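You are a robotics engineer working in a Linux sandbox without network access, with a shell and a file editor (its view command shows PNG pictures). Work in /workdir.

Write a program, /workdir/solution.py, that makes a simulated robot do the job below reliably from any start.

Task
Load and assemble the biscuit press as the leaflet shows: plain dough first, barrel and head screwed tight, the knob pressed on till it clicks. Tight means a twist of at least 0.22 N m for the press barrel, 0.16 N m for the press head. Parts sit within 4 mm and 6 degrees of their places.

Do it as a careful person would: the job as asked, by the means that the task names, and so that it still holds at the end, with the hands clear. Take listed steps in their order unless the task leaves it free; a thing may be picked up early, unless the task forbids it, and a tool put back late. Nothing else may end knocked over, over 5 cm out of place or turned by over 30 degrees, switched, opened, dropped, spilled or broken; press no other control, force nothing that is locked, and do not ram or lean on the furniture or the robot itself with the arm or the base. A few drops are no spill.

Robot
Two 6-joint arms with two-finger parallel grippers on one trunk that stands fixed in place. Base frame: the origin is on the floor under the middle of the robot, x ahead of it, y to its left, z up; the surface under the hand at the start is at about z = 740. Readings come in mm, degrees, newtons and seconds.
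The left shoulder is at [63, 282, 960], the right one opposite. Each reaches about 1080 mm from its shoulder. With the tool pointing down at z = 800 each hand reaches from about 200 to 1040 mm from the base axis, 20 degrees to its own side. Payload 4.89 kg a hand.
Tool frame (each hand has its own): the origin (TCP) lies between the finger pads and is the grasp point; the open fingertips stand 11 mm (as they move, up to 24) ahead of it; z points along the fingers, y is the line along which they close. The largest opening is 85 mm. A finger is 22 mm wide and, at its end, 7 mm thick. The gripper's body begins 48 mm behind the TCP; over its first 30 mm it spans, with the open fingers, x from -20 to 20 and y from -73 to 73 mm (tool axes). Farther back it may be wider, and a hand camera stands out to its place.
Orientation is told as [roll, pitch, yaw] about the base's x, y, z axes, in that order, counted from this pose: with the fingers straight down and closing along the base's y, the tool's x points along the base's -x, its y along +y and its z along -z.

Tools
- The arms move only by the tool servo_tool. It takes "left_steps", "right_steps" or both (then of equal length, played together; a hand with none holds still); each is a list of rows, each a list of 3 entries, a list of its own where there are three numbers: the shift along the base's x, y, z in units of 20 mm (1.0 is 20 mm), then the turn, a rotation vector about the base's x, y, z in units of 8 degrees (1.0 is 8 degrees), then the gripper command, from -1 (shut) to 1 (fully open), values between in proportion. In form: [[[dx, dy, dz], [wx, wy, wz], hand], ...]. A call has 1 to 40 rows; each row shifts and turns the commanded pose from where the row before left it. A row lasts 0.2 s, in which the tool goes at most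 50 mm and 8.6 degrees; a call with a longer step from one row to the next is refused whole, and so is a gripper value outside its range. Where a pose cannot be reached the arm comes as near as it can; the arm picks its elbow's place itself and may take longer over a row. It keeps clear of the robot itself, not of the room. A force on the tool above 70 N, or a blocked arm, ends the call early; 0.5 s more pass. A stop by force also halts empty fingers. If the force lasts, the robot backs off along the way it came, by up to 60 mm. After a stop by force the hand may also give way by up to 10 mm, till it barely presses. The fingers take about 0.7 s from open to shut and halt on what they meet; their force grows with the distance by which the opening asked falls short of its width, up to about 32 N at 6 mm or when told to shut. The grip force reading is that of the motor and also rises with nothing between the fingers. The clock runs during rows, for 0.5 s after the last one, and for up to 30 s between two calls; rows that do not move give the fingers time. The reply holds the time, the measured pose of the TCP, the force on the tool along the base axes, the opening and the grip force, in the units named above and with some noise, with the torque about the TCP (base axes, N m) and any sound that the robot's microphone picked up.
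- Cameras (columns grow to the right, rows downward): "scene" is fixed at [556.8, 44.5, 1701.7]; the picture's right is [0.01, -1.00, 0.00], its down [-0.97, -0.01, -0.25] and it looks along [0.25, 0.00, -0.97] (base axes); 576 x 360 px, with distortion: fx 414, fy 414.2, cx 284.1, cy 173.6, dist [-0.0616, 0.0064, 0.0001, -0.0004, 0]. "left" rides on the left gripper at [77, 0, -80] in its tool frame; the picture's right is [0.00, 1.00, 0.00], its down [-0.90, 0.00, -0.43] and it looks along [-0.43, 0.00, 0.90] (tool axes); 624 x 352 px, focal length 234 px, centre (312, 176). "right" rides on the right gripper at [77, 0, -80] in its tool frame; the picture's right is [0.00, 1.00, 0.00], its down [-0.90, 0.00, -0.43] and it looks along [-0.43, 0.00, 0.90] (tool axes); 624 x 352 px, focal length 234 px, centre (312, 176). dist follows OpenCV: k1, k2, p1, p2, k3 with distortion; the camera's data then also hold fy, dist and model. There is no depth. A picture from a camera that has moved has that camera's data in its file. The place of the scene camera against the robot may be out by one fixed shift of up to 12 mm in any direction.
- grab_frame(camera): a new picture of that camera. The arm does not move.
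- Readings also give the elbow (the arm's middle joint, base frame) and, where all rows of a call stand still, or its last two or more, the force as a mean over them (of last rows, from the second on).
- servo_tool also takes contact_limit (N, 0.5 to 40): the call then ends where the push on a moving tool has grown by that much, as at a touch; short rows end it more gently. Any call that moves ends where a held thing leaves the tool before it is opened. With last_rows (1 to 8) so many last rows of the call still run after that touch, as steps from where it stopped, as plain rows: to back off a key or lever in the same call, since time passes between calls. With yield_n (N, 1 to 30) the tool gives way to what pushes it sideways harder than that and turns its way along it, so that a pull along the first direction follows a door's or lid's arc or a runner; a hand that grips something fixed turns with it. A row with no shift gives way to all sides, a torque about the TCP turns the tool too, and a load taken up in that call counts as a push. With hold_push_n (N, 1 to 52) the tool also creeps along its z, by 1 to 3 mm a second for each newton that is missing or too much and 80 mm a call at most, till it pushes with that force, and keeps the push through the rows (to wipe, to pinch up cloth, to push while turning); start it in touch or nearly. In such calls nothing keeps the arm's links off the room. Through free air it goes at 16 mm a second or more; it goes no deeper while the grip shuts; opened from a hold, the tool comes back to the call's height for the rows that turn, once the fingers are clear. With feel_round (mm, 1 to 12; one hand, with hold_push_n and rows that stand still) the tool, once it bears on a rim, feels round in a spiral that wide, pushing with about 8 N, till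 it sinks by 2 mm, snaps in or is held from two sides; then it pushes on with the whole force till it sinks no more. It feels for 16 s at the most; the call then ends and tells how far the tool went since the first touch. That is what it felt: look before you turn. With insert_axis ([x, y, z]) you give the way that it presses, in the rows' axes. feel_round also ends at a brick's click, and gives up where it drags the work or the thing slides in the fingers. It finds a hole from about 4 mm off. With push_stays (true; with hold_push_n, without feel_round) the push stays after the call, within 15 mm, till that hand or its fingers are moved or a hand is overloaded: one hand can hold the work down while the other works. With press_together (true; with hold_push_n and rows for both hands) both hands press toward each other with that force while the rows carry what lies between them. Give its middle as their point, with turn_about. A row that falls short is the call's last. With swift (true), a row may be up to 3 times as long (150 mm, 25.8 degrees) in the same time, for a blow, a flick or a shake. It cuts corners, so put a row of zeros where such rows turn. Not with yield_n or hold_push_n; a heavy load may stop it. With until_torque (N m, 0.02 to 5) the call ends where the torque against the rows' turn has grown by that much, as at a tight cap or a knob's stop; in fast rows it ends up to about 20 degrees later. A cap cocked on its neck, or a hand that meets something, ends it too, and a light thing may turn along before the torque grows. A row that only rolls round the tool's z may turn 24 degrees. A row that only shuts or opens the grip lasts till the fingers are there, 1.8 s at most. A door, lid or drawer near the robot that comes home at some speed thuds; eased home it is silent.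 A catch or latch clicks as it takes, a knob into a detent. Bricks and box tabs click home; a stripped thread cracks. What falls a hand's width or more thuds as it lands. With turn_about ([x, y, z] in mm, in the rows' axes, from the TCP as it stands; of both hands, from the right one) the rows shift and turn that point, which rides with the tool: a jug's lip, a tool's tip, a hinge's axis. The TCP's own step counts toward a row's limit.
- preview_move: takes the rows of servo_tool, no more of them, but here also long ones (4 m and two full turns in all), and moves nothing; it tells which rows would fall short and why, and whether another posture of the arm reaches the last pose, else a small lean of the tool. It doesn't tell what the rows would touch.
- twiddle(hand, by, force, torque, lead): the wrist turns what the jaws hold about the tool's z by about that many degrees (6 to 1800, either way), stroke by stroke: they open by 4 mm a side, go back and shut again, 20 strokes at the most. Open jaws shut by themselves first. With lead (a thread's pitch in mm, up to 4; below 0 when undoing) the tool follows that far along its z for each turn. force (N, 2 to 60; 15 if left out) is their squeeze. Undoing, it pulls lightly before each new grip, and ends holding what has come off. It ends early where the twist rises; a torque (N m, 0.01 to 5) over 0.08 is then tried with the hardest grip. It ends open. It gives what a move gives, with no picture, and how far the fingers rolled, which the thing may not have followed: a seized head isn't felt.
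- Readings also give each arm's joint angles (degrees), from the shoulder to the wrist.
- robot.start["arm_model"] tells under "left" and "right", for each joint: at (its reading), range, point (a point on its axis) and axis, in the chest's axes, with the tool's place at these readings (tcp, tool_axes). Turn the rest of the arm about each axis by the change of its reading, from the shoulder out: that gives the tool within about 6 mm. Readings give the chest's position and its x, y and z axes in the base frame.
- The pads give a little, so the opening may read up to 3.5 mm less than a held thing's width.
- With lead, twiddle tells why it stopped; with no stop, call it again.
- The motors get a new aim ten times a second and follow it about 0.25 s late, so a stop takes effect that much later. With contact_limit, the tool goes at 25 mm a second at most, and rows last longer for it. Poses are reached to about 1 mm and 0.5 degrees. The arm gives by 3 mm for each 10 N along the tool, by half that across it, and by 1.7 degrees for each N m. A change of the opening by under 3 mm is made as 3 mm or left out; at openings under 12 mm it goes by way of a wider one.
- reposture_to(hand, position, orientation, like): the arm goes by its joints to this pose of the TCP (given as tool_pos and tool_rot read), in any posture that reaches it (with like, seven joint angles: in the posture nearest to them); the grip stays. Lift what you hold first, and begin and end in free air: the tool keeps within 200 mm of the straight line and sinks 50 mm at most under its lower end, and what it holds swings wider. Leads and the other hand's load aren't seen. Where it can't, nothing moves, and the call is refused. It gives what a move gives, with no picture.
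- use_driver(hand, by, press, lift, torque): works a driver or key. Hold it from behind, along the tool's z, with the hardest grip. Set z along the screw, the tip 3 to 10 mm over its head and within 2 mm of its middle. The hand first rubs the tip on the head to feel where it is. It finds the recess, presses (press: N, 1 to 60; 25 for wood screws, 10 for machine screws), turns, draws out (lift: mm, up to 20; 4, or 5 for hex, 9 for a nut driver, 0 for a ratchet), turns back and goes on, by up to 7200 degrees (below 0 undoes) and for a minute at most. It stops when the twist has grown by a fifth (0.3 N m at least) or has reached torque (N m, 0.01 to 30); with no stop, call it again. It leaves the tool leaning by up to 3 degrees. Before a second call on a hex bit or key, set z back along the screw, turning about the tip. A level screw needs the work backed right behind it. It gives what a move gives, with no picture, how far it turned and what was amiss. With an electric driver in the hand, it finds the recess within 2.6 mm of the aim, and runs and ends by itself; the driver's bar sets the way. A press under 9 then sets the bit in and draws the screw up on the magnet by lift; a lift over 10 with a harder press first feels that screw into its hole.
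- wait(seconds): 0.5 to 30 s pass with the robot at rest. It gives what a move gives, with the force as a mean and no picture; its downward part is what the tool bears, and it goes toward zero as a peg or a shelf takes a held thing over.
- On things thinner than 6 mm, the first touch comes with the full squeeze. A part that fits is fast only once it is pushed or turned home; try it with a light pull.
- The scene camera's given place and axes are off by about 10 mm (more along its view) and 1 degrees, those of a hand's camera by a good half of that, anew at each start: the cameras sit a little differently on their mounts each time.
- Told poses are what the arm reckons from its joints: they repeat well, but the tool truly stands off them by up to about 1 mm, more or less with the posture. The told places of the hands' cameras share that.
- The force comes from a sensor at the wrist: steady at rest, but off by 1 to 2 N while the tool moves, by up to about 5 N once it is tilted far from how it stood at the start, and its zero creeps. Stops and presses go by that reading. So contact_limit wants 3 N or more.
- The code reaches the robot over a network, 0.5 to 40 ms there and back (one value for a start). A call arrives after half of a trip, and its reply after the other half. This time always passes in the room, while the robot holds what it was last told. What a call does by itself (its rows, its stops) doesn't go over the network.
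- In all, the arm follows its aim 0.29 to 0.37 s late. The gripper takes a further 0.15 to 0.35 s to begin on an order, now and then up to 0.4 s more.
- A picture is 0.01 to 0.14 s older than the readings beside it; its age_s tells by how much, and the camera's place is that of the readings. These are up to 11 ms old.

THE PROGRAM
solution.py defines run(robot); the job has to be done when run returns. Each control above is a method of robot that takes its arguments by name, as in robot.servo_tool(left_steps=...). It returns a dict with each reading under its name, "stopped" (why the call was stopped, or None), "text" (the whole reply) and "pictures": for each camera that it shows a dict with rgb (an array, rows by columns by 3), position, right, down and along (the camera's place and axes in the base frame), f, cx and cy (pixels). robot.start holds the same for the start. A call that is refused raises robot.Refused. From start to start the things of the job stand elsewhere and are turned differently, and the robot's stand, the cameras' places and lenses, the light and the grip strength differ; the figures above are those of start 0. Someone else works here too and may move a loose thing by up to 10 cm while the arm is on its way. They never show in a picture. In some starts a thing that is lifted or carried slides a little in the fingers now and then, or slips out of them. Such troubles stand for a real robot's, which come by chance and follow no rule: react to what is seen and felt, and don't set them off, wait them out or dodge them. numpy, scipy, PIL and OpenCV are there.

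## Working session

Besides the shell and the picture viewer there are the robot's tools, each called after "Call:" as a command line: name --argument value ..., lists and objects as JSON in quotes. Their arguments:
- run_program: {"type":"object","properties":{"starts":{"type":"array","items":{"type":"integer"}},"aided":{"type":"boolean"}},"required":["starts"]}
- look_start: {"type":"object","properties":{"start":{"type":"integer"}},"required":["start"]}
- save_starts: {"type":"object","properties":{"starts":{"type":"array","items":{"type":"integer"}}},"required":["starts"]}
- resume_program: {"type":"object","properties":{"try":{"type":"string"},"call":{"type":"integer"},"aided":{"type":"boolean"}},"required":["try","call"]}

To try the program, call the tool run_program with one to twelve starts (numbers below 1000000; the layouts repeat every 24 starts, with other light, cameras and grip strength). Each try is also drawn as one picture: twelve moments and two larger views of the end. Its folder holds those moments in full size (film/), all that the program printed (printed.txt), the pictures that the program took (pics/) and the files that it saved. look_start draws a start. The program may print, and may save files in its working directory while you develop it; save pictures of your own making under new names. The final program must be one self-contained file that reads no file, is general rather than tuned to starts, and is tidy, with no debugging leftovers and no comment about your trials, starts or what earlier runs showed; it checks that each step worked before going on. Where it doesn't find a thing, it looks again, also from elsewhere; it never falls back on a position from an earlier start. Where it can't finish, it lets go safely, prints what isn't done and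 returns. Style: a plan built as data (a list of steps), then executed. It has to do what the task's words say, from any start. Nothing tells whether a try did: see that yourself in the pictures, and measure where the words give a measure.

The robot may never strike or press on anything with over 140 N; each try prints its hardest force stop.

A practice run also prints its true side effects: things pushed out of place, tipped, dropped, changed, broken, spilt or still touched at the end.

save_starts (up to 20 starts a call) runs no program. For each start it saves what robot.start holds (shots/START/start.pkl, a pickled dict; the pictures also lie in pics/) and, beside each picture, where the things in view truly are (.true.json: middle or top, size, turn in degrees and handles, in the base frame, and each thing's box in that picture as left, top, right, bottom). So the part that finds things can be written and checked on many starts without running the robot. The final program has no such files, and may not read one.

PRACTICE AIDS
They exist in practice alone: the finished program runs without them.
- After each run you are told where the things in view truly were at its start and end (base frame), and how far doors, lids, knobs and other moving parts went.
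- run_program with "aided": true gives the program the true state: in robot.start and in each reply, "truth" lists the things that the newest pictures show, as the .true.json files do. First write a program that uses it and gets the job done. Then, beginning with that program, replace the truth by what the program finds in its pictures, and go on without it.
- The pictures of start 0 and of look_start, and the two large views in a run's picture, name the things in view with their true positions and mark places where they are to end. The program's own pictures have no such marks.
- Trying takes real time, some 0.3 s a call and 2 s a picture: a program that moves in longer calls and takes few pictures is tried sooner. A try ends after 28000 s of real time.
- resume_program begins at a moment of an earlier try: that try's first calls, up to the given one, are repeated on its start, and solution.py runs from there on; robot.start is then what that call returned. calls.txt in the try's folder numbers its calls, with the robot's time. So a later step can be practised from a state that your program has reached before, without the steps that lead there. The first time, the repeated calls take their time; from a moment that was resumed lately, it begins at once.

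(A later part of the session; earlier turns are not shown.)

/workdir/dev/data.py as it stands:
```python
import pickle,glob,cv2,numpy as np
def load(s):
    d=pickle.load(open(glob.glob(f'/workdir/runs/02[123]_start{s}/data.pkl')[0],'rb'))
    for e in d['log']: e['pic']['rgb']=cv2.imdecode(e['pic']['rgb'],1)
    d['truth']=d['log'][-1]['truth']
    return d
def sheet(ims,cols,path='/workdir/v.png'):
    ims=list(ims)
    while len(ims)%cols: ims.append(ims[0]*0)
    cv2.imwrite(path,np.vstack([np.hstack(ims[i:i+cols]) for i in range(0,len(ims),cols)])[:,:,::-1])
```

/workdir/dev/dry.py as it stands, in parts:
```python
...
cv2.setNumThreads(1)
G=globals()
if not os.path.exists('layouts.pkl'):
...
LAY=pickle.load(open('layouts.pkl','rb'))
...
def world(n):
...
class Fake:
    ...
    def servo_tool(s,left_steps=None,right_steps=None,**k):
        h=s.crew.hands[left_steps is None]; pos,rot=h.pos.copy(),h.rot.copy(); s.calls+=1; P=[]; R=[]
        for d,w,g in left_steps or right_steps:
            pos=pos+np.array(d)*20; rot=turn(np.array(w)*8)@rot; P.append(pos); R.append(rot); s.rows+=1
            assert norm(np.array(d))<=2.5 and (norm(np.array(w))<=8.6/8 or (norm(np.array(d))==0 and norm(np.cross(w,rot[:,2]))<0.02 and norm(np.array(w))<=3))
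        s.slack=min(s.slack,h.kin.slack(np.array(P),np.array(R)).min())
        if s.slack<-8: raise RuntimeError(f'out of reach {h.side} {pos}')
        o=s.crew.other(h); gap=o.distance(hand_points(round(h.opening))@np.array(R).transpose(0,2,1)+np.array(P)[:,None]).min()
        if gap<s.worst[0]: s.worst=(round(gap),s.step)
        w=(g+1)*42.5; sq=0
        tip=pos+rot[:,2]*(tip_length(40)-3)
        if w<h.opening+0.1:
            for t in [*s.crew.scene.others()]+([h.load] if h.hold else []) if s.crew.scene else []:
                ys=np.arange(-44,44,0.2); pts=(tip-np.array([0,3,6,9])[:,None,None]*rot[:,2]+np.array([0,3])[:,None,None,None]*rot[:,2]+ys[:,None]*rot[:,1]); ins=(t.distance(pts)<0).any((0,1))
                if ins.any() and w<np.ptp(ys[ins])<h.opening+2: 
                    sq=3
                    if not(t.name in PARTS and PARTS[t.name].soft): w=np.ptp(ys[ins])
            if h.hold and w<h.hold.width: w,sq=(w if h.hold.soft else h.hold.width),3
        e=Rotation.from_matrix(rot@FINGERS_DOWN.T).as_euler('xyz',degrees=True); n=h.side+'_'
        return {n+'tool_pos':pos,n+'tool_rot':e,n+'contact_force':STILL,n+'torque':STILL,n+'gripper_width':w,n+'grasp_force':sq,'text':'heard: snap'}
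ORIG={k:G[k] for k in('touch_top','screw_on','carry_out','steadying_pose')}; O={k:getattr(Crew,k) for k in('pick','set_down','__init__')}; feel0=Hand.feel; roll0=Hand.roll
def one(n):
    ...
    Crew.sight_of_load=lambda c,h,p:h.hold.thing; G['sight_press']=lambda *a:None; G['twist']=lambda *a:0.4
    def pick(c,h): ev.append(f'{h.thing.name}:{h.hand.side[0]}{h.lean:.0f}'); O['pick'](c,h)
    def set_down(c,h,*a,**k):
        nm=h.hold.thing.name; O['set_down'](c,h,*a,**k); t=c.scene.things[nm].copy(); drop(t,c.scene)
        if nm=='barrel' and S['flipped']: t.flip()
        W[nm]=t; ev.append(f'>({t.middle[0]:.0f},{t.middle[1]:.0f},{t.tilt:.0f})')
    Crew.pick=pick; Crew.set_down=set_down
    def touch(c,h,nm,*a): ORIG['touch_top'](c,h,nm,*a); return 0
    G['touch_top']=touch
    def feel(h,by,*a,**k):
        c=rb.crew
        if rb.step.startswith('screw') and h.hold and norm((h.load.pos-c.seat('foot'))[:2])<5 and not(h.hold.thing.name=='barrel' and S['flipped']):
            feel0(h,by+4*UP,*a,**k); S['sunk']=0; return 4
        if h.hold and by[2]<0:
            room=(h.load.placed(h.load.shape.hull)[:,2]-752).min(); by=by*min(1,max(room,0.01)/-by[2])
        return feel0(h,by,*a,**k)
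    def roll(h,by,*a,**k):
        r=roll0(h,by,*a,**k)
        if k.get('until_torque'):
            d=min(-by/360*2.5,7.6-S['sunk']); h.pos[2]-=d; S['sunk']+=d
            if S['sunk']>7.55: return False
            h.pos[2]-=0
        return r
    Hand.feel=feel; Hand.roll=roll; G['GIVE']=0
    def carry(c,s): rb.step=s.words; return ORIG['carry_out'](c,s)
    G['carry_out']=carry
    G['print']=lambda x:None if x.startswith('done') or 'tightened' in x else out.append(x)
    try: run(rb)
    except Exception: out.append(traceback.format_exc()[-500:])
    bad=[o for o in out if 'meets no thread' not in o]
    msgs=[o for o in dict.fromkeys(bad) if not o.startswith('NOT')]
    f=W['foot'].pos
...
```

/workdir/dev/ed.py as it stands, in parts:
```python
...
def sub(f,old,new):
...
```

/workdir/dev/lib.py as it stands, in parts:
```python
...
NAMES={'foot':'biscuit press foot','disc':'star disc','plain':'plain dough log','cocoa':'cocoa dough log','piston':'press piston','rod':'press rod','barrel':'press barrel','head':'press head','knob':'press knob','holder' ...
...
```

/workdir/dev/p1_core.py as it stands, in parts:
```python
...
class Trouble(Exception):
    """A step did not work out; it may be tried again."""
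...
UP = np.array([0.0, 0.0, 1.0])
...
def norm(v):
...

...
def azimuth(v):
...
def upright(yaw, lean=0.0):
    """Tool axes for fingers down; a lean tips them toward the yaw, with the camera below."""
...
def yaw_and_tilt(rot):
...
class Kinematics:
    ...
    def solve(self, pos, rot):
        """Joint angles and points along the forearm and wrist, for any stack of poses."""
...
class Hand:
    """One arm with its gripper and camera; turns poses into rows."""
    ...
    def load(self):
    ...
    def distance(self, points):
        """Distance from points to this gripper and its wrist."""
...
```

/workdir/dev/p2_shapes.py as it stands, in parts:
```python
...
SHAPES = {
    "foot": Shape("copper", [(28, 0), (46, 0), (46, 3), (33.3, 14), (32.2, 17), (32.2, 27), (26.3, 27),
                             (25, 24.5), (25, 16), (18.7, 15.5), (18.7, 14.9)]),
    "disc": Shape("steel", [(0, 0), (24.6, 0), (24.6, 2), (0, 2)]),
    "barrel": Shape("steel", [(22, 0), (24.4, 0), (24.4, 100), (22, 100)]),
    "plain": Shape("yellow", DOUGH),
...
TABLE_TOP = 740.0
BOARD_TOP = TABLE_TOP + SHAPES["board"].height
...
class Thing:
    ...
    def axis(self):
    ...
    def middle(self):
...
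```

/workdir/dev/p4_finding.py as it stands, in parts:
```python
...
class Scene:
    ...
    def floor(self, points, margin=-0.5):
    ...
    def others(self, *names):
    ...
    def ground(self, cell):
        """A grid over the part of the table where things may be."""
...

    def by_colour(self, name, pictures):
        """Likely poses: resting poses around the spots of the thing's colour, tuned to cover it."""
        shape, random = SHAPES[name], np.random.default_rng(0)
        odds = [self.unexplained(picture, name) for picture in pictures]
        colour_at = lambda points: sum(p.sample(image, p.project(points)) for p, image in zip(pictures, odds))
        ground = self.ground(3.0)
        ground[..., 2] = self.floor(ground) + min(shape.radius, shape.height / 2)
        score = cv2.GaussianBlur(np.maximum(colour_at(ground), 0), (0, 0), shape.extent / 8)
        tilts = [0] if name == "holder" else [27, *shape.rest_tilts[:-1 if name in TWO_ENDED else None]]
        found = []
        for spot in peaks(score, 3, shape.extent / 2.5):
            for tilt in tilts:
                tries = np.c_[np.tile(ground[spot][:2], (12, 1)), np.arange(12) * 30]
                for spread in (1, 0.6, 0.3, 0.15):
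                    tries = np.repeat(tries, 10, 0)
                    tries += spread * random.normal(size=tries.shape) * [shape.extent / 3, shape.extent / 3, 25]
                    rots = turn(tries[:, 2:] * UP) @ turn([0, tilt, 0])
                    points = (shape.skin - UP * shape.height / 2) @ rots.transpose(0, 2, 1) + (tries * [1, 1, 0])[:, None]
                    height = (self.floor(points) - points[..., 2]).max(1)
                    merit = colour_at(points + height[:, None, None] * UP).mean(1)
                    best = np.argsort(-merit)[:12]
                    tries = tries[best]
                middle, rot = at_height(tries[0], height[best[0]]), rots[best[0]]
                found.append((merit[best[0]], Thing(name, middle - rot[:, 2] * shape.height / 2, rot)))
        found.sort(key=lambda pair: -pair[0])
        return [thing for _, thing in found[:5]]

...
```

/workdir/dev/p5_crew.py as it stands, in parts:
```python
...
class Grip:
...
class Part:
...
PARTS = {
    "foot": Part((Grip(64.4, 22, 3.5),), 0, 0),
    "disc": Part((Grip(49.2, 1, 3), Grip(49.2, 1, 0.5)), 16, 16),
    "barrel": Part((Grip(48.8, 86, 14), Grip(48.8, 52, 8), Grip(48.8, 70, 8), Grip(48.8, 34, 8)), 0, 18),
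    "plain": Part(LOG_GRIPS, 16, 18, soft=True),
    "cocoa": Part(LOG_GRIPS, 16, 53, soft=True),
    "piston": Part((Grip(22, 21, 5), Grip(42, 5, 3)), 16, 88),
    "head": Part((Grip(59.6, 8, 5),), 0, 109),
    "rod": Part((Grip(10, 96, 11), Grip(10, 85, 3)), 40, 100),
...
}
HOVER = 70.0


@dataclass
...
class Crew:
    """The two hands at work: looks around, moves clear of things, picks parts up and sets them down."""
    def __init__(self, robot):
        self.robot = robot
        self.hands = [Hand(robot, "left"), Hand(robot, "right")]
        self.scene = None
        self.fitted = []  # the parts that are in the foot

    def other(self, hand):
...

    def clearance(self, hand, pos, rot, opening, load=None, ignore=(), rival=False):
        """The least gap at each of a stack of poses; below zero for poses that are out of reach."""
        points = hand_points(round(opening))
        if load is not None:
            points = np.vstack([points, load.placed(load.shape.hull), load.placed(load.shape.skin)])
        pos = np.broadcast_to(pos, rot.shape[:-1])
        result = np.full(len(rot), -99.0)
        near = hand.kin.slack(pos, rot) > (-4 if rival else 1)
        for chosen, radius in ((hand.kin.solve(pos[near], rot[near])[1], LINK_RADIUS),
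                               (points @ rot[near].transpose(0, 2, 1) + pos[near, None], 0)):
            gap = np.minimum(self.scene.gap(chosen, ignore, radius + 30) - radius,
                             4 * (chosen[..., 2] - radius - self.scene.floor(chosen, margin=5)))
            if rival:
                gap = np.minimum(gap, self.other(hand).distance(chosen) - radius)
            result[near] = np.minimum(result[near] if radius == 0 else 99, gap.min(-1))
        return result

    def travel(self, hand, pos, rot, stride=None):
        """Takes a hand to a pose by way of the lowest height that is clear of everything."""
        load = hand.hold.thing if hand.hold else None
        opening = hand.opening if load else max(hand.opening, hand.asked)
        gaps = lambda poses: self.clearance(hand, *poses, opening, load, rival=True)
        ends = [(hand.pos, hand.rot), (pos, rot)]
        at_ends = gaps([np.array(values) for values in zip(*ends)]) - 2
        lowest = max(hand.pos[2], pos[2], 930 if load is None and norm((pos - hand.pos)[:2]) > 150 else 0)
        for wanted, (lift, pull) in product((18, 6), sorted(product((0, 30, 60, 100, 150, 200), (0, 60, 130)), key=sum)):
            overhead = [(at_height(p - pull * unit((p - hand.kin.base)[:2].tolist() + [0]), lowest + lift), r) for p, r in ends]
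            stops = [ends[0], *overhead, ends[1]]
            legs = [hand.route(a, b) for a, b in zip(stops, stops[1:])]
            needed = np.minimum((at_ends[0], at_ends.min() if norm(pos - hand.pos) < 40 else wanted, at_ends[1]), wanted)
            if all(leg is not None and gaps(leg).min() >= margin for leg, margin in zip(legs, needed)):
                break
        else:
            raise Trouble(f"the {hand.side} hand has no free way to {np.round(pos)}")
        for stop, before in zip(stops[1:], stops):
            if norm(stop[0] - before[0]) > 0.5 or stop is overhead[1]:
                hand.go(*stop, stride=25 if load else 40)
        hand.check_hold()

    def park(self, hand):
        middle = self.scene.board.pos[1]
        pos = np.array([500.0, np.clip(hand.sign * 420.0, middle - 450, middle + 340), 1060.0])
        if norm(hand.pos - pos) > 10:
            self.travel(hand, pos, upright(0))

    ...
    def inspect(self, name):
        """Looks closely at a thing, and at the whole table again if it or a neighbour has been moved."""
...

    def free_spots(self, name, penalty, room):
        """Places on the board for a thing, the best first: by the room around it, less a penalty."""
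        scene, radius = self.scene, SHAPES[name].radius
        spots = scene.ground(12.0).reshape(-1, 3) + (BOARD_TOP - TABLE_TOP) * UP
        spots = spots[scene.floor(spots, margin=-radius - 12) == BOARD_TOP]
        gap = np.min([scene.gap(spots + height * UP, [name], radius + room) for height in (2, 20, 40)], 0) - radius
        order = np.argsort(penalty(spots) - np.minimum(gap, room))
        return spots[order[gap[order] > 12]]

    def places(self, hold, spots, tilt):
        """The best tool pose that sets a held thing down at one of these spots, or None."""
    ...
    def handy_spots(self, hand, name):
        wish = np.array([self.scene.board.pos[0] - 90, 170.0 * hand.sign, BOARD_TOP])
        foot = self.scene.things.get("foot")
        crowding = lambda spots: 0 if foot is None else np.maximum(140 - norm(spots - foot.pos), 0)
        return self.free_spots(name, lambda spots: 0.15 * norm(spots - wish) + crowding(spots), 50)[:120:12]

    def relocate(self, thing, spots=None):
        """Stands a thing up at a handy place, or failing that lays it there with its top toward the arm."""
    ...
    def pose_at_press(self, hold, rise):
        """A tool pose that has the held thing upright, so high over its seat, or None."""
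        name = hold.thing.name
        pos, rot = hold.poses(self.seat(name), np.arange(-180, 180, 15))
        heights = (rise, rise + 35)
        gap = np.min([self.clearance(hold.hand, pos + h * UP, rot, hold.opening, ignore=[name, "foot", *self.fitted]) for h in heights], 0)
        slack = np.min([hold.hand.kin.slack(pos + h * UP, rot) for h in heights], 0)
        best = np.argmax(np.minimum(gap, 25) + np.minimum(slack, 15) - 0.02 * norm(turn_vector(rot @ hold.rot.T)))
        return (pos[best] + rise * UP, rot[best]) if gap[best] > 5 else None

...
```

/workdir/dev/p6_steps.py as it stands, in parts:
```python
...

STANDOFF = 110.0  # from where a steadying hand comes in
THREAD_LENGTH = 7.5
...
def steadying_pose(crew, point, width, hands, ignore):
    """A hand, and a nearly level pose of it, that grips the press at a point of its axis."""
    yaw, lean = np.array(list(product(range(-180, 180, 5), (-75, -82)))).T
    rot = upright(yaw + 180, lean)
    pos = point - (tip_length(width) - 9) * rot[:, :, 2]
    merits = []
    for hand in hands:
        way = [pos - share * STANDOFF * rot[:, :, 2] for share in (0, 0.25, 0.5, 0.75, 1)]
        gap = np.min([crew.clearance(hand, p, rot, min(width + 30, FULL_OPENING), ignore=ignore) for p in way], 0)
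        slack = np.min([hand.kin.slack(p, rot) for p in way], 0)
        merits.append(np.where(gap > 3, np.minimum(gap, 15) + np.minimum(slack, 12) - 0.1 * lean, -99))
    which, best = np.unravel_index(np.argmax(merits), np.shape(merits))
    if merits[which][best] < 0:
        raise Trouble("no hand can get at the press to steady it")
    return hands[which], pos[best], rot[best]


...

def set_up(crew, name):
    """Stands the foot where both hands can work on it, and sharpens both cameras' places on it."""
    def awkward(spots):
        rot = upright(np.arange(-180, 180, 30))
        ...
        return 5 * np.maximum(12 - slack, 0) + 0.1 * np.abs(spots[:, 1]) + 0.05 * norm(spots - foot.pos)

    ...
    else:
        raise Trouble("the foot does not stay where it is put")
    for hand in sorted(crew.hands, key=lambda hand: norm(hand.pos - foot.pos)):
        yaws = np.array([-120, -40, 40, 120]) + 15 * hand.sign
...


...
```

View /workdir/start0/pics/000_scene.png

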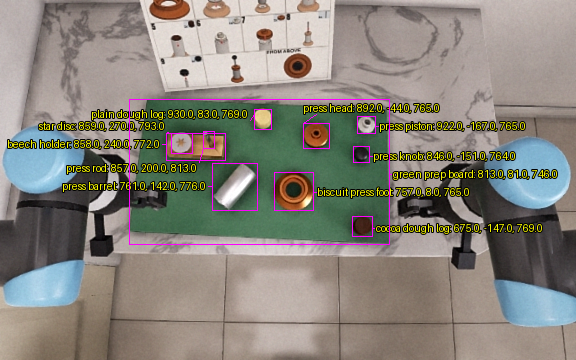

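```bash
cd /workdir/dev; cat ed.py; sed -i 's/^G=globals()/import lib; G=vars(lib)/' dry.py; python - <<'E'
from lib import *
import pickle
L=pickle.load(open('layouts.pkl','rb'))
for n in range(24):
    T=L[n][1]
    print(n,' '.join(f"{k[:3]}({T[v]['centre'][0]:.0f},{T[v]['centre'][1]:.0f}{'/%.0f'%T[v]['tilt'] if T[v]['tilt']>3 else ''})" for k,v in NAMES.items() if k not in('disc','rod')), round(T['beech holder']['yaw']))
E
time python dry.py -v 0:6
```

```text
"""usage: from ed import sub; sub(file, old, new)"""
def sub(f,old,new):
    s=open('/workdir/dev/'+f).read()
    assert s.count(old)==1,(f,s.count(old),old[:60])
    open('/workdir/dev/'+f,'w').write(s.replace(old,new))
0 foo(757,8) pla(930,83) coc(675,-147) pis(922,-167) bar(761,142/90) hea(892,-44) kno(846,-151) hol(858,240) boa(813,81) -92
1 foo(890,-54) pla(963,157) coc(764,-30) pis(781,-251) bar(817,53) hea(930,-314) kno(844,-277) hol(898,142) boa(855,-17) -91
2 foo(779,-33) pla(669,-38) coc(673,-204) pis(772,-137) bar(768,121) hea(907,3) kno(811,-246) hol(853,207) boa(805,49) -93
3 foo(844,-47) pla(965,-69) coc(726,6) pis(753,-92) bar(805,63) hea(974,7) kno(910,-285) hol(887,152) boa(844,-7) -91
4 foo(858,40) pla(700,133) coc(687,-245) pis(918,-127) bar(751,58/90) hea(702,-74) kno(763,-269/90) hol(837,210) boa(797,50) -90
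5 foo(804,-121) pla(741,183) coc(927,-281) pis(926,-174) bar(774,17/90) hea(695,-212) kno(857,-264) hol(864,127) boa(818,-31) -92
6 foo(873,53) pla(849,334) coc(686,-16) pis(722,-105) bar(777,-5/90) hea(673,152) kno(868,-241) hol(845,205) boa(805,45) -90
7 foo(868,98) pla(751,384) coc(690,-31) pis(676,102) bar(770,227) hea(677,191) kno(850,-87) hol(849,318) boa(811,158) -89
8 foo(857,36) pla(772,338) coc(816,-140) pis(738,-198) bar(820,131/90) hea(763,30) kno(913,-174) hol(907,234) boa(859,76) -93
9 foo(870,-45) pla(679,136) coc(695,41) pis(709,-95) bar(756,107) hea(935,150) kno(826,-318/180) hol(835,198) boa(797,38) -89
10 foo(861,6) pla(690,-93) coc(710,30) pis(758,-150) bar(766,104) hea(935,-196) kno(864,-202) hol(846,194) boa(805,34) -90
11 foo(805,55) pla(723,278) coc(709,-67) pis(926,9) bar(845,145/90) hea(692,38) kno(869,-110) hol(845,255) boa(805,95) -90
12 foo(853,38) pla(970,71) coc(772,-76) pis(729,-156) bar(817,150) hea(727,61) kno(908,-244) hol(900,237) boa(854,78) -92
13 foo(865,72) pla(701,310) coc(768,-148) pis(705,85) bar(797,193) hea(930,-154) kno(845,-80) hol(879,281) boa(835,122) -91
14 foo(843,39) pla(686,238) coc(670,-147) pis(896,-193) bar(762,149) hea(670,78) kno(865,-121) hol(841,240) boa(803,80) -89
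15 foo(860,-77) pla(811,242) coc(941,-35) pis(770,-207) bar(819,16/90) hea(746,-110) kno(871,-269) hol(890,125) boa(858,-37) -87
16 foo(833,12) pla(681,-31) coc(885,-298/93) pis(758,-265/27) bar(752,117) hea(915,111) kno(858,-199) hol(832,207) boa(791,47) -90
17 foo(871,-3) pla(868,267) coc(741,-276) pis(765,-97) bar(770,16/90) hea(887,-202) kno(856,-279) hol(866,146) boa(814,-11) -94
18 foo(867,66) pla(689,199) coc(683,54) pis(895,-154) bar(781,159) hea(726,-37) kno(835,-174) hol(865,245) boa(818,88) -93
19 foo(904,-91) pla(782,191) coc(968,75) pis(751,-317/27) bar(815,65) hea(722,-90) kno(918,-232) hol(895,155) boa(855,-5) -90
20 foo(817,-41) pla(810,251) coc(737,-300/27) pis(977,-111) bar(851,67/90) hea(729,69) kno(862,-311/90) hol(888,177) boa(850,17) -89
21 foo(878,-30) pla(758,264) coc(683,23) pis(799,-198) bar(778,-55/90) hea(928,-212) kno(851,-298) hol(846,156) boa(807,-4) -90
22 foo(814,87) pla(957,292) coc(940,110) pis(736,-67) bar(775,197) hea(693,16) kno(823,-192) hol(855,287) boa(814,127) -90
23 foo(806,62) pla(726,274) coc(684,167) pis(688,-48) bar(844,184/90) hea(947,-117) kno(815,-79) hol(854,299) boa(819,138) -88
0 FAIL picks 5 foot 757,8 5s slack 5 hands (99, '') | lay the disc in the foot: the disc is not between the fingers
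    disc:l0 disc:l0 disc:l0 disc:l0 disc:l0
1 FAIL picks 0 foot 890,-54 35s slack -3 hands (99, '') | lay the disc in the foot: there is no way to take the disc
    
2 FAIL picks 6 foot 775,-2 6s slack -3 hands (99, '') | lay the disc in the foot: the disc is not between the fingers
    foot:r0 >(775,-2,0) disc:l0 disc:l0 disc:l0 disc:l0 disc:l0
3 FAIL picks 5 foot 844,-47 5s slack 9 hands (99, '') | lay the disc in the foot: the disc is not between the fingers
    disc:l8 disc:l8 disc:l8 disc:l8 disc:l8
4 FAIL picks 6 foot 854,-14 6s slack -4 hands (99, '') | lay the disc in the foot: the disc is not between the fingers
    foot:l0 >(854,-14,0) disc:l0 disc:l0 disc:l0 disc:l0 disc:l0
5 FAIL picks 6 foot 716,-103 6s slack -3 hands (99, '') | lay the disc in the foot: the disc is not between the fingers
    foot:r0 >(716,-103,0) disc:l0 disc:l0 disc:l0 disc:l0 disc:l0
real	0m35.049s
user	1m1.942s
sys	0m0.840s
```

```bash
cd /workdir/dev; python - <<'E'
from ed import sub
sub('dry.py',"Hand.feel=feel;","Hand.check_hold=lambda h:None; Hand.feel=feel;")
s=open('p5_crew.py').read()
s=s.replace('rival=False','en_route=False').replace('if rival else','if en_route else').replace('if rival:','if en_route:').replace('rival=True','en_route=True')
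open('p5_crew.py','w').write(s)
sub('p5_crew.py','''"""The least gap at each of a stack of poses; below zero for poses that are out of reach."""''','''"""The least gap at each of a stack of poses, en route also to the other arm; below zero if out of reach."""''')
sub('p5_crew.py','"head": Part((Grip(59.6, 8, 5),), 0, 109),','"head": Part((Grip(59.6, 8, 5), Grip(59.6, 11, 3), Grip(22, 21, 3)), 0, 109),')
sub('p5_crew.py','''        self.fitted = []  # the parts that are in the foot
''','''        self.site = None  # where the press is to be built
        self.fitted = []  # the parts that are in the foot
''')
sub('p5_crew.py','''    def free_spots(self, name, penalty, room):
        """Places on the board for a thing, the best first: by the room around it, less a penalty."""
        scene, radius = self.scene, SHAPES[name].radius
        spots = scene.ground(12.0).reshape(-1, 3) + (BOARD_TOP - TABLE_TOP) * UP
        spots = spots[scene.floor(spots, margin=-radius - 12) == BOARD_TOP]
        gap = np.min([scene.gap(spots + height * UP, [name], radius + room) for height in (2, 20, 40)], 0) - radius
        order = np.argsort(penalty(spots) - np.minimum(gap, room))
        return spots[order[gap[order] > 12]]

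''','')
sub('p5_crew.py','''        wish = np.array([self.scene.board.pos[0] - 90, 170.0 * hand.sign, BOARD_TOP])
        foot = self.scene.things.get("foot")
        crowding = lambda spots: 0 if foot is None else np.maximum(140 - norm(spots - foot.pos), 0)
        return self.free_spots(name, lambda spots: 0.15 * norm(spots - wish) + crowding(spots), 50)[:120:12]
''','''        """Roomy places on the board near a hand and away from the press, the best first."""
        spots = self.scene.spots(name)
        room = np.min([np.full(len(spots), 50), *self.scene.room(name, spots).values()], 0)
        wish = np.array([self.scene.board.pos[0] - 90, 170.0 * hand.sign, BOARD_TOP])
        crowding = 0 if self.site is None else np.maximum(140 - norm(spots - self.site), 0)
        order = np.argsort(0.15 * norm(spots - wish) + crowding - room)
        return spots[order[room[order] > ELBOW_ROOM]][:240:12]
''')
sub('p5_crew.py','HOVER = 70.0\n','HOVER = 70.0\nELBOW_ROOM = 12.0  # the least gap around a thing that is set down\n')
sub('p5_crew.py','heights = (rise, rise + 35)','heights = (rise, rise + 15)')
sub('p4_finding.py','''    def by_colour(self''','''    def spots(self, name):
        """A grid of the places where a thing can stand wholly on the board."""
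        spots = self.ground(12.0).reshape(-1, 3) + (BOARD_TOP - TABLE_TOP) * UP
        return spots[self.floor(spots, margin=-SHAPES[name].radius - 10) == BOARD_TOP]

    def room(self, name, spots):
        """The gap that a thing at these spots would leave to each of the others."""
        column = spots + np.multiply.outer((2, 20, 40), UP)[:, None]
        return {other.name: other.distance(column).min(0) - SHAPES[name].radius for other in self.others(name)}

    def by_colour(self''')
s=open('p6_steps.py').read()
a=s.index('def set_up('); b=s.index('    for hand in sorted(crew.hands, key=lambda hand: norm(hand.pos - foot.pos)):')
s=s[:a]+'''def choose_site(crew, foot):
    """The best place for the press that both hands reach from above, and the parts that are in the way there."""
    spots = crew.scene.spots("foot")
    if foot.tilt < 3 and norm(spots - foot.pos).min() < 9:
        spots = np.vstack([foot.pos, spots])
    above, rot = spots[:, None] * [1, 1, 0] + WORK_HEIGHT * UP, upright(np.arange(-180, 180, 30))
    slack = np.min([hand.kin.slack(above, rot).max(1) for hand in crew.hands], 0)
    room = crew.scene.room("foot", spots)
    cost = 999 * (slack < 2) + 2 * np.maximum(14 - slack, 0) + 0.1 * np.abs(spots[:, 1]) + 12 * (norm(spots - foot.pos) > 0)
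    for name, gap in room.items():
        cost += 0.3 * np.clip(45 - gap, 0, 45 - ELBOW_ROOM) + (gap < ELBOW_ROOM) * 25 if name in PARTS else 999 * (gap < 25) + np.maximum(50 - gap, 0)
    best = cost.argmin()
    return spots[best], [name for name, gap in room.items() if gap[best] < ELBOW_ROOM]


def set_up(crew, name):
    """Stands the foot where both hands can work on it, and sharpens both cameras' places on it."""
    for _ in range(8):
        foot = crew.inspect(name)
        crew.site, in_the_way = choose_site(crew, foot)
        for other in in_the_way:
            crew.relocate(crew.inspect(other))
        if norm(crew.site - foot.pos) < 8 and foot.tilt < 3:
            break
        if not in_the_way:
            crew.relocate(foot, [crew.site])
    else:
        raise Trouble("the foot does not stay where it is put")
'''+s[b:]
s=s.replace('STANDOFF = 110.0','WORK_HEIGHT = 1040.0  # the highest that a hand works over the press\nSTANDOFF = 110.0')
open('p6_steps.py','w').write(s)
E
time python dry.py -v 0:24
```

```text
0 FAIL picks 3 foot 757,8 7s slack 5 hands (26, 'tighten the barrel') | tighten the barrel: the steadying hand has not got the press
    disc:l0 barrel:l60 >(717,164,0) barrel:l0
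1 FAIL picks 4 foot 756,-31 8s slack -1 hands (26, 'tighten the barrel') | tighten the barrel: the steadying hand has not got the press
    cocoa:r0 >(729,-175,0) foot:r15 >(756,-31,0) disc:l0 barrel:l0
2 FAIL picks 3 foot 775,-2 6s slack -3 hands (26, 'tighten the barrel') | tighten the barrel: the steadying hand has not got the press
    foot:r0 >(775,-2,0) disc:l0 barrel:l0
3 FAIL picks 4 foot 745,3 7s slack 4 hands (26, 'tighten the barrel') | tighten the barrel: the steadying hand has not got the press
    cocoa:r0 >(754,-189,0) foot:r0 >(745,3,0) disc:l0 barrel:l0
4 FAIL picks 4 foot 758,34 7s slack 7 hands (26, 'tighten the barrel') | tighten the barrel: the steadying hand has not got the press
    barrel:l45 >(722,226,0) foot:l0 >(758,34,0) disc:l0 barrel:l0
5 FAIL picks 4 foot 717,-92 7s slack -2 hands (40, 'tighten the barrel') | tighten the barrel: the steadying hand has not got the press
    foot:r0 >(717,-92,0) disc:l0 barrel:r-45 >(822,-179,0) barrel:r0
6 FAIL picks 4 foot 778,5 7s slack -4 hands (26, 'tighten the barrel') | tighten the barrel: the steadying hand has not got the press
    barrel:r45 >(706,-199,0) foot:l0 >(778,5,0) disc:l0 barrel:r0
7 FAIL picks 3 foot 775,-3 6s slack -1 hands (26, 'tighten the barrel') | tighten the barrel: the steadying hand has not got the press
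    foot:l0 >(775,-3,0) disc:l0 barrel:l0
8 FAIL picks 8 foot 752,-67 9s slack -2 hands (26, 'tighten the barrel') | tighten the barrel: the steadying hand has not got the press
    foot:l0 >(752,-67,0) disc:l0 barrel:l75 >(765,173,90) barrel:l-45 >(765,173,180) barrel:l0 >(765,173,180) barrel:l-120 >(765,173,90) barrel:l-45 >(765,173,0) barrel:l0
9 FAIL picks 3 foot 771,-2 6s slack -3 hands (26, 'tighten the barrel') | tighten the barrel: the steadying hand has not got the press
    foot:r0 >(771,-2,0) disc:l0 barrel:l0
10 FAIL picks 3 foot 778,-18 6s slack 2 hands (26, 'tighten the barrel') | tighten the barrel: the steadying hand has not got the press
    foot:l0 >(778,-18,0) disc:l0 barrel:l0
11 FAIL picks 8 foot 778,-5 9s slack -3 hands (26, 'tighten the barrel') | tighten the barrel: the steadying hand has not got the press
    foot:l0 >(778,-5,0) disc:l0 barrel:l90 >(718,175,90) barrel:l-45 >(718,175,180) barrel:l0 >(718,175,180) barrel:l-120 >(718,175,90) barrel:l-45 >(718,175,0) barrel:l0
12 FAIL picks 4 foot 753,29 8s slack -3 hands (26, 'tighten the barrel') | tighten the barrel: the steadying hand has not got the press
    head:l0 >(736,222,0) foot:l0 >(753,29,0) disc:l0 barrel:l0
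13 FAIL picks 3 foot 770,-1 6s slack -2 hands (26, 'tighten the barrel') | tighten the barrel: the steadying hand has not got the press
    foot:l0 >(770,-1,0) disc:l0 barrel:l0
14 FAIL picks 3 foot 765,3 7s slack 2 hands (26, 'tighten the barrel') | tighten the barrel: the steadying hand has not got the press
    foot:l0 >(765,3,0) disc:l0 barrel:l0
15 FAIL picks 0 foot 860,-77 5s slack 12 hands (99, '') | stand the foot within reach: the left hand has no free way to [ 500.  303. 1060.] | while drawing back: the left hand has no free way to [ 500.  303. 1060.]
    
16 FAIL picks 3 foot 776,-5 6s slack -2 hands (26, 'tighten the barrel') | tighten the barrel: the steadying hand has not got the press
    foot:r0 >(776,-5,0) disc:l0 barrel:l0
17 FAIL picks 5 foot 716,4 7s slack -4 hands (26, 'tighten the barrel') | tighten the barrel: the steadying hand has not got the press
    barrel:l75 >(728,171,90) foot:l15 >(716,4,0) disc:l0 barrel:l-45 >(728,171,0) barrel:l0
18 FAIL picks 4 foot 774,2 8s slack -0 hands (26, 'tighten the barrel') | tighten the barrel: the steadying hand has not got the press
    head:r0 >(730,-164,0) foot:l0 >(774,2,0) disc:l0 barrel:l0
19 FAIL picks 3 foot 756,3 6s slack 5 hands (26, 'tighten the barrel') | tighten the barrel: the steadying hand has not got the press
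    foot:r15 >(756,3,0) disc:l0 barrel:l0
20 FAIL picks 8 foot 752,-37 10s slack 7 hands (26, 'tighten the barrel') | tighten the barrel: the steadying hand has not got the press
    foot:r0 >(752,-37,0) disc:l0 barrel:l90 >(760,167,90) barrel:l-45 >(760,167,180) barrel:l0 >(760,167,180) barrel:l-120 >(760,167,90) barrel:l-45 >(760,167,0) barrel:l0
21 FAIL picks 4 foot 708,100 7s slack 4 hands (26, 'tighten the barrel') | tighten the barrel: the steadying hand has not got the press
    foot:r15 >(708,100,0) disc:l0 barrel:r45 >(708,-164,0) barrel:r0
22 FAIL picks 3 foot 787,3 6s slack 2 hands (26, 'tighten the barrel') | tighten the barrel: the steadying hand has not got the press
    foot:l0 >(787,3,0) disc:l0 barrel:l0
23 FAIL picks 5 foot 747,47 7s slack 2 hands (26, 'tighten the barrel') | tighten the barrel: the steadying hand has not got the press
    foot:l0 >(747,47,0) disc:l0 barrel:l90 >(778,181,90) barrel:l-45 >(778,181,0) barrel:l0
real	1m25.740s
user	2m46.539s
sys	0m1.560s
```

```bash
cd /workdir/dev; python - <<'E'
from ed import sub
sub('dry.py',"            if h.hold and w<h.hold.width:","            if w==0 and getattr(s,'steady',None): w=s.steady\n            if h.hold and w<h.hold.width:")
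sub('dry.py',"'carry_out','steadying_pose')","'carry_out','steadying_pose','steadied')")
sub('dry.py',"    G['touch_top']=touch\n","    G['touch_top']=touch\n    @contextmanager\n    def steady(c,h,p,r,w):\n        rb.steady=w; ev.append(f'[{h.side[0]} az{azimuth(r[:,2]):.0f}]')\n        with ORIG['steadied'](c,h,p,r,w): rb.steady=None; yield\n    G['steadied']=steady\n")
E
python - <<'E'
from dry import *
for n in range(24):
    st=LAY[n][0]; print(n,np.round(st['left_tool_pos']),np.round(st['right_tool_pos']),st['chest position'])
E
time python dry.py -v 0:6 15
```

```text
0 [ 517.  218. 1094.] [ 715. -340. 1026.] [-0.1, 0.0, 960.1]
1 [ 535.  168. 1098.] [ 608. -304. 1052.] [0.1, 0.0, 959.9]
2 [ 556.  237. 1105.] [ 580. -312. 1076.] [-0.1, -0.0, 960.0]
3 [ 585.  142. 1005.] [ 685. -312. 1068.] [0.0, -0.1, 960.0]
4 [ 687.  301. 1027.] [ 627. -292. 1018.] [-0.1, 0.2, 960.0]
5 [664. 177. 997.] [ 496. -332. 1055.] [0.0, -0.1, 960.0]
6 [590. 235. 998.] [ 501. -254. 1056.] [0.1, -0.1, 959.9]
7 [ 559.  398. 1084.] [ 641.  -87. 1010.] [0.1, 0.0, 960.0]
8 [ 682.  331. 1027.] [ 653. -299. 1011.] [0.2, -0.1, 960.0]
9 [668. 251. 997.] [ 563. -240. 1033.] [-0.0, -0.1, 960.1]
10 [ 660.  207. 1033.] [ 633. -287. 1057.] [0.1, 0.1, 960.1]
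11 [ 556.  254. 1024.] [ 567. -203. 1081.] [0.1, -0.1, 959.9]
12 [ 526.  194. 1010.] [ 641. -324. 1028.] [0.1, -0.2, 960.1]
13 [ 567.  372. 1018.] [ 613. -164. 1088.] [-0.2, 0.0, 960.1]
14 [ 522.  202. 1023.] [ 652. -317. 1042.] [0.1, -0.2, 960.1]
15 [ 586.  266. 1054.] [ 580. -277. 1023.] [0.1, 0.1, 960.1]
16 [ 638.  155. 1035.] [ 578. -296. 1068.] [0.1, -0.0, 960.0]
17 [ 655.  314. 1011.] [ 684. -257. 1026.] [0.1, -0.0, 959.9]
18 [ 665.  392. 1026.] [ 550. -239. 1019.] [0.0, 0.1, 960.0]
19 [ 616.  183. 1065.] [ 516. -302. 1047.] [0.1, 0.1, 960.0]
20 [ 665.  260. 1073.] [ 693. -242. 1007.] [0.1, 0.1, 959.8]
21 [ 537.  163. 1065.] [ 578. -241. 1060.] [-0.1, -0.0, 960.0]
22 [ 602.  351. 1085.] [ 575. -182.  996.] [-0.1, -0.0, 959.9]
23 [ 528.  309. 1094.] [ 544. -138. 1072.] [0.2, 0.0, 960.2]
0 FAIL picks 3 foot 757,8 6s slack 5 hands (26, 'tighten the barrel') | tighten the barrel: the steadying hand has not got the press
    disc:l0 barrel:l60 >(717,164,0) barrel:l0 [r az115] [r az115] [r az115] [r az115] [r az115]
1 FAIL picks 4 foot 756,-31 7s slack -1 hands (26, 'tighten the barrel') | tighten the barrel: the steadying hand has not got the press
    cocoa:r0 >(729,-175,0) foot:r15 >(756,-31,0) disc:l0 barrel:l0 [r az115] [r az115] [r az115] [r az115] [r az115]
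2 FAIL picks 3 foot 775,-2 6s slack -3 hands (26, 'tighten the barrel') | tighten the barrel: the steadying hand has not got the press
    foot:r0 >(775,-2,0) disc:l0 barrel:l0 [r az110] [r az110] [r az110] [r az110] [r az110]
3 FAIL picks 4 foot 745,3 7s slack 4 hands (26, 'tighten the barrel') | tighten the barrel: the steadying hand has not got the press
    cocoa:r0 >(754,-189,0) foot:r0 >(745,3,0) disc:l0 barrel:l0 [r az115] [r az115] [r az115] [r az115] [r az115]
4 FAIL picks 4 foot 758,34 7s slack 7 hands (26, 'tighten the barrel') | tighten the barrel: the steadying hand has not got the press
    barrel:l45 >(722,226,0) foot:l0 >(758,34,0) disc:l0 barrel:l0 [r az115] [r az115] [r az115] [r az115] [r az115]
5 FAIL picks 4 foot 717,-92 7s slack -2 hands (40, 'tighten the barrel') | tighten the barrel: the steadying hand has not got the press
    foot:r0 >(717,-92,0) disc:l0 barrel:r-45 >(822,-179,0) barrel:r0 [r az110] [r az110] [r az110] [r az110] [r az110]
15 FAIL picks 0 foot 860,-77 4s slack 12 hands (99, '') | stand the foot within reach: the left hand has no free way to [ 500.  303. 1060.] | while drawing back: the left hand has no free way to [ 500.  303. 1060.]
    
real	0m24.600s
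user	0m44.722s
sys	0m0.589s
```

```bash
cd /workdir/dev; sed -i "s/if w==0 and getattr(s,'steady',None): w=s.steady/if g==-1 and getattr(s,'steady',None): w=s.steady/; s/^            if g==-1 and getattr/        if g==-1 and getattr/; s/^            if h.hold and w<h.hold.width/        if h.hold and w<h.hold.width/" dry.py; sed -n 42,56p dry.py; cat > /tmp/t.py <<'E'
import sys; sys.path.insert(0,'/workdir/dev')
import dry
from dry import *
t0=Crew.travel
def tr(c,h,pos,rot,*a):
    try: return t0(c,h,pos,rot,*a)
    except Trouble:
        print('from',h.pos.round(),yaw_and_tilt(h.rot),h.kin.solve(h.pos,h.rot)[0].round(),'to',pos.round(),yaw_and_tilt(rot),h.kin.solve(pos,rot)[0].round(),'other',c.other(h).pos.round(),h.kin.low,h.kin.high); raise KeyError
Crew.travel=tr
print(one(int(sys.argv[1]))[0])
E
python /tmp/t.py 15
```

```text
        s.slack=min(s.slack,h.kin.slack(np.array(P),np.array(R)).min())
        if s.slack<-8: raise RuntimeError(f'out of reach {h.side} {pos}')
        o=s.crew.other(h); gap=o.distance(hand_points(round(h.opening))@np.array(R).transpose(0,2,1)+np.array(P)[:,None]).min()
        if gap<s.worst[0]: s.worst=(round(gap),s.step)
        w=(g+1)*42.5; sq=0
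        tip=pos+rot[:,2]*(tip_length(40)-3)
        if w<h.opening+0.1:
            for t in [*s.crew.scene.others()]+([h.load] if h.hold else []) if s.crew.scene else []:
                ys=np.arange(-44,44,0.2); pts=(tip-np.array([0,3,6,9])[:,None,None]*rot[:,2]+np.array([0,3])[:,None,None,None]*rot[:,2]+ys[:,None]*rot[:,1]); ins=(t.distance(pts)<0).any((0,1))
                if ins.any() and w<np.ptp(ys[ins])<h.opening+2: 
                    sq=3
                    if not(t.name in PARTS and PARTS[t.name].soft): w=np.ptp(ys[ins])
        if g==-1 and getattr(s,'steady',None): w=s.steady
        if h.hold and w<h.hold.width: w,sq=(w if h.hold.soft else h.hold.width),3
        e=Rotation.from_matrix(rot@FINGERS_DOWN.T).as_euler('xyz',degrees=True); n=h.side+'_'
from [778. 243. 960.] (1.1097503002070483e-14, array([ 9.46470134e-16, -1.20000000e+01,  0.00000000e+00])) [  4.  31.  82. 124.  91.   4.] to [ 500.  303. 1060.] (-0.0, array([ 0., -0.,  0.])) [ -2.  -7. 108. 102.  90.  -2.] other [ 500. -420. 1060.] [ -30.  -91.   16.  -62.   12. -171.] [166. 108. 160. 269. 166. 171.]
15 FAIL picks 0 foot 860,-77 1s slack 12 hands (99, '')
```

```bash
cd /workdir/dev; python - <<'E'
from ed import sub
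sub('p5_crew.py','middle + 340), 1060.0])','middle + 290), 1060.0])')
sub('p5_crew.py','product((18, 6), sorted(','product((18, 6, 2), sorted(')
E
time python dry.py 0:24
```

```text
0 ok picks 10 foot 757,8 11s slack 1 hands (14, 'tighten the head')
1 ok picks 10 foot 756,-31 7s slack -3 hands (14, 'tighten the head')
2 ok picks 10 foot 775,-2 10s slack -3 hands (14, 'tighten the head')
3 ok picks 11 foot 745,3 9s slack 0 hands (14, 'tighten the head')
4 ok picks 12 foot 758,34 10s slack -0 hands (14, 'tighten the head')
5 ok picks 10 foot 717,-92 8s slack -2 hands (17, 'tighten the head')
6 ok picks 10 foot 778,5 8s slack -4 hands (14, 'tighten the head')
7 ok picks 9 foot 775,-3 7s slack -3 hands (14, 'tighten the head')
8 ok picks 14 foot 752,-67 10s slack -4 hands (14, 'tighten the head')
9 ok picks 12 foot 771,-2 10s slack -2 hands (14, 'tighten the head')
10 ok picks 9 foot 778,-18 7s slack -3 hands (14, 'tighten the head')
11 ok picks 14 foot 778,-5 10s slack -3 hands (14, 'tighten the head')
12 ok picks 10 foot 753,29 9s slack -3 hands (14, 'tighten the head')
13 ok picks 10 foot 770,-1 11s slack -1 hands (14, 'tighten the head')
14 ok picks 9 foot 765,3 7s slack 2 hands (14, 'tighten the head')
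15 FAIL picks 14 foot 756,14 12s slack -3 hands (14, 'tighten the head') | press the knob on: the right hand cannot reach [756.  14. 995.]
16 ok picks 12 foot 776,-5 12s slack -3 hands (14, 'tighten the head')
17 ok picks 11 foot 716,4 8s slack -4 hands (14, 'tighten the head')
18 ok picks 10 foot 774,2 9s slack -4 hands (14, 'tighten the head')
19 ok picks 10 foot 756,3 7s slack 0 hands (14, 'tighten the head')
20 FAIL picks 20 foot 752,-37 15s slack -2 hands (14, 'tighten the head') | press the knob on: the right hand cannot reach [752. -37. 995.]
21 FAIL picks 14 foot 708,100 11s slack 0 hands (14, 'tighten the head') | press the knob on: the right hand cannot reach [708. 100. 995.]
22 ok picks 9 foot 787,3 7s slack -1 hands (14, 'tighten the head')
23 ok picks 12 foot 747,47 10s slack 1 hands (14, 'tighten the head')
real	1m56.166s
user	3m39.694s
sys	0m3.576s
```

```bash
cd /workdir/dev; cat > /tmp/t2.py <<'E'
import sys; sys.path.insert(0,'/workdir/dev')
import dry
from dry import *
t0=Hand.go
def tr(h,pos,rot,*a,**k):
    try: return t0(h,pos,rot,*a,**k)
    except Trouble:
        print('from',h.pos.round(),yaw_and_tilt(h.rot),h.kin.solve(h.pos,h.rot)[0].round(),'to',pos.round(),yaw_and_tilt(rot),h.kin.solve(pos,rot)[0].round()); raise KeyError
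Hand.go=tr
print(one(int(sys.argv[1]))[::2])
E
python /tmp/t2.py 15; python /tmp/t2.py 21;  python dry.py -v 16 20
```

```text
from [ 756.   14. 1004.] (-1.3336658257978177e-14, array([ 0., -0.,  0.])) [23. 48. 41. 90. 90. 23.] to [756.  14. 995.] (-160.00000000000003, array([ 0., -0.,  0.])) [  23.   48.   43.   91.   90. -177.]
("15 FAIL picks 10 foot 756,14 8s slack -3 hands (14, 'tighten the head')", 'barrel:r45 >(749,-299,0) foot:r0 >(756,14,0) disc:l0 barrel:r0 [r az115] plain:l0 cocoa:r16 piston:r0 head:r0 [r az115] rod:l8 knob:r0')
from [ 708.  100. 1004.] (1.4196234366052052e-14, array([ 0., -0.,  0.])) [29. 51. 37. 88. 90. 29.] to [708. 100. 995.] (-155.00000000000003, array([ 0., -0.,  0.])) [  29.   51.   38.   89.   90. -176.]
("21 FAIL picks 10 foot 708,100 7s slack 0 hands (14, 'tighten the head')", 'foot:r15 >(708,100,0) disc:l0 barrel:r45 >(708,-164,0) barrel:r0 [r az120] plain:l0 cocoa:l0 piston:r0 head:r0 [r az120] rod:l0 knob:r0')
16 ok picks 12 foot 776,-5 11s slack -3 hands (14, 'tighten the head')
    foot:r0 >(776,-5,0) disc:l0 barrel:l0 [r az110] plain:r0 cocoa:r45 >(704,-173,0) cocoa:r0 piston:r15 >(704,-173,0) piston:r0 head:l15 >(704,175,0) head:l0 [r az110] rod:l0 knob:r0 [l az-65]
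20 FAIL picks 20 foot 752,-37 15s slack -2 hands (14, 'tighten the head') | press the knob on: the right hand cannot reach [752. -37. 995.]
    foot:r0 >(752,-37,0) disc:l0 barrel:l90 >(760,167,90) barrel:l-45 >(760,167,180) barrel:l0 >(760,167,180) barrel:l-120 >(760,167,90) barrel:l-45 >(760,167,0) barrel:l0 [r az115] plain:l0 cocoa:r15 >(754,-181,0) cocoa:r0 piston:r16 head:l0 [r az115] rod:l0 knob:r45 >(754,-181,0) knob:r0 >(754,-181,0) knob:r0 >(754,-181,0) knob:r0 >(754,-181,0) knob:r0 >(754,-181,0) knob:r0 >(754,-181,0)
```

```bash
cd /workdir/dev; python - <<'E'
from ed import sub
sub('p6_steps.py','''    """A hand, and a nearly level pose of it, that grips the press at a point of its axis."""''','''    """A hand, and a nearly level pose of it, that grips the press on its axis while the other works above, facing it."""''')
sub('p6_steps.py','''        slack = np.min([hand.kin.slack(p, rot) for p in way], 0)
        merits.append(np.where(gap > 3,''','''        slack = np.min([hand.kin.slack(p, rot) for p in way]
                       + [crew.other(hand).kin.slack(point + 80 * UP, upright(yaw + spin)) for spin in (140, 165, 190)], 0)
        merits.append(np.where((gap > 3) & (slack > 1),''')
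E
time python dry.py -q 15 20 21 24:72
```

```text
15 FAIL picks 14 foot 756,14 14s slack -3 hands (14, 'tighten the head') | press the knob on: the right hand cannot reach [756.  14. 995.]
25 FAIL picks 3 foot 757,65 6s slack 1 hands (26, 'tighten the barrel') | load the plain dough: no camera gets near the plain
39 FAIL picks 14 foot 755,38 11s slack -3 hands (14, 'tighten the head') | press the knob on: the right hand cannot reach [755.  38. 995.]
49 FAIL picks 4 foot 756,-31 6s slack -1 hands (26, 'tighten the barrel') | load the plain dough: no camera gets near the plain
61 FAIL picks 36 foot 733,-36 108s slack 1 hands (26, 'tighten the barrel') | screw the head on: the head does not stay upright
63 FAIL picks 15 foot 756,14 11s slack -1 hands (14, 'tighten the head') | press the knob on: the right hand cannot reach [756.  14. 995.]
real	4m40.208s
user	8m38.257s
sys	0m7.968s
```

```bash
cd /workdir/dev; python /tmp/t2.py 15;  python - <<'E'
from dry import *
for n in (25,49,61):
    st,b,W=world(n); print(n,b.pos,{k:t.middle.round()[:2].tolist() for k,t in W.items()})
E
python dry.py -v 61 | cut -c1-700
```

```text
from [ 756.   14. 1004.] (-1.3336658257978177e-14, array([ 0., -0.,  0.])) [23. 48. 41. 90. 90. 23.] to [756.  14. 995.] (-155.00000000000003, array([ 0., -0.,  0.])) [ 23.  48.  43.  91.  90. 178.]
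("15 FAIL picks 10 foot 756,14 8s slack -3 hands (14, 'tighten the head')", 'barrel:r45 >(749,-299,0) foot:r0 >(756,14,0) disc:l0 barrel:r0 [r az115] plain:l0 cocoa:r16 piston:r0 head:r0 [r az115] rod:l8 knob:r0')
25 [855. -17. 740.] {'foot': [890.0, -54.0], 'disc': [898.0, 172.0], 'plain': [972.0, 120.0], 'cocoa': [764.0, -30.0], 'piston': [781.0, -251.0], 'rod': [897.0, 102.0], 'barrel': [826.0, 14.0], 'head': [930.0, -314.0], 'knob': [888.0, -276.0], 'holder': [898.0, 142.0]}
49 [855. -17. 740.] {'foot': [890.0, -54.0], 'disc': [898.0, 172.0], 'plain': [968.0, 70.0], 'cocoa': [764.0, -30.0], 'piston': [781.0, -251.0], 'rod': [897.0, 102.0], 'barrel': [817.0, 53.0], 'head': [963.0, -255.0], 'knob': [884.0, -272.0], 'holder': [898.0, 142.0]}
61 [835. 122. 740.] {'foot': [865.0, 72.0], 'disc': [879.0, 311.0], 'plain': [701.0, 310.0], 'cocoa': [863.0, -135.0], 'piston': [746.0, 71.0], 'rod': [878.0, 241.0], 'barrel': [797.0, 193.0], 'head': [930.0, -154.0], 'knob': [819.0, -119.0], 'holder': [879.0, 281.0]}
61 FAIL picks 36 foot 733,-36 127s slack 1 hands (26, 'tighten the barrel') | screw the head on: the head does not stay upright
    foot:l0 >(733,-36,0) disc:l0 barrel:l0 [r az115] plain:l0 cocoa:r0 piston:l0 head:r15 >(924,-136,0) head:r15 >(924,-136,0) head:r15 >(924,-136,0) head:r15 >(924,-136,0) head:r15 >(924,-136,0) head:r15 >(924,-136,0) head:r15 >(924,-136,0) head:r15 >(924,-136,0) head:r15 >(924,-136,0) head:r15 >(924,-136,0) head:r15 >(924,-136,0) head:r15 >(924,-136,0) head:r15 >(924,-136,0) head:r15 >(924,-136,0) head:r15 >(924,-136,0) head:r15 >(924,-136,0) head:r15 >(924,-136,0) head:r15 >(924,-136,0) head:r15 >(924,-136,0) head:r15 >(924,-136,0) head:r15 >(924,-136,0) head:r15 >(924,-136,0) head:r15 >(924,-136,0) head:r15 >(924,-136,0) head:r15 >(924,-136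,0) head:r15 >(924,-136,0) head:r15 >(924,-136,0
```

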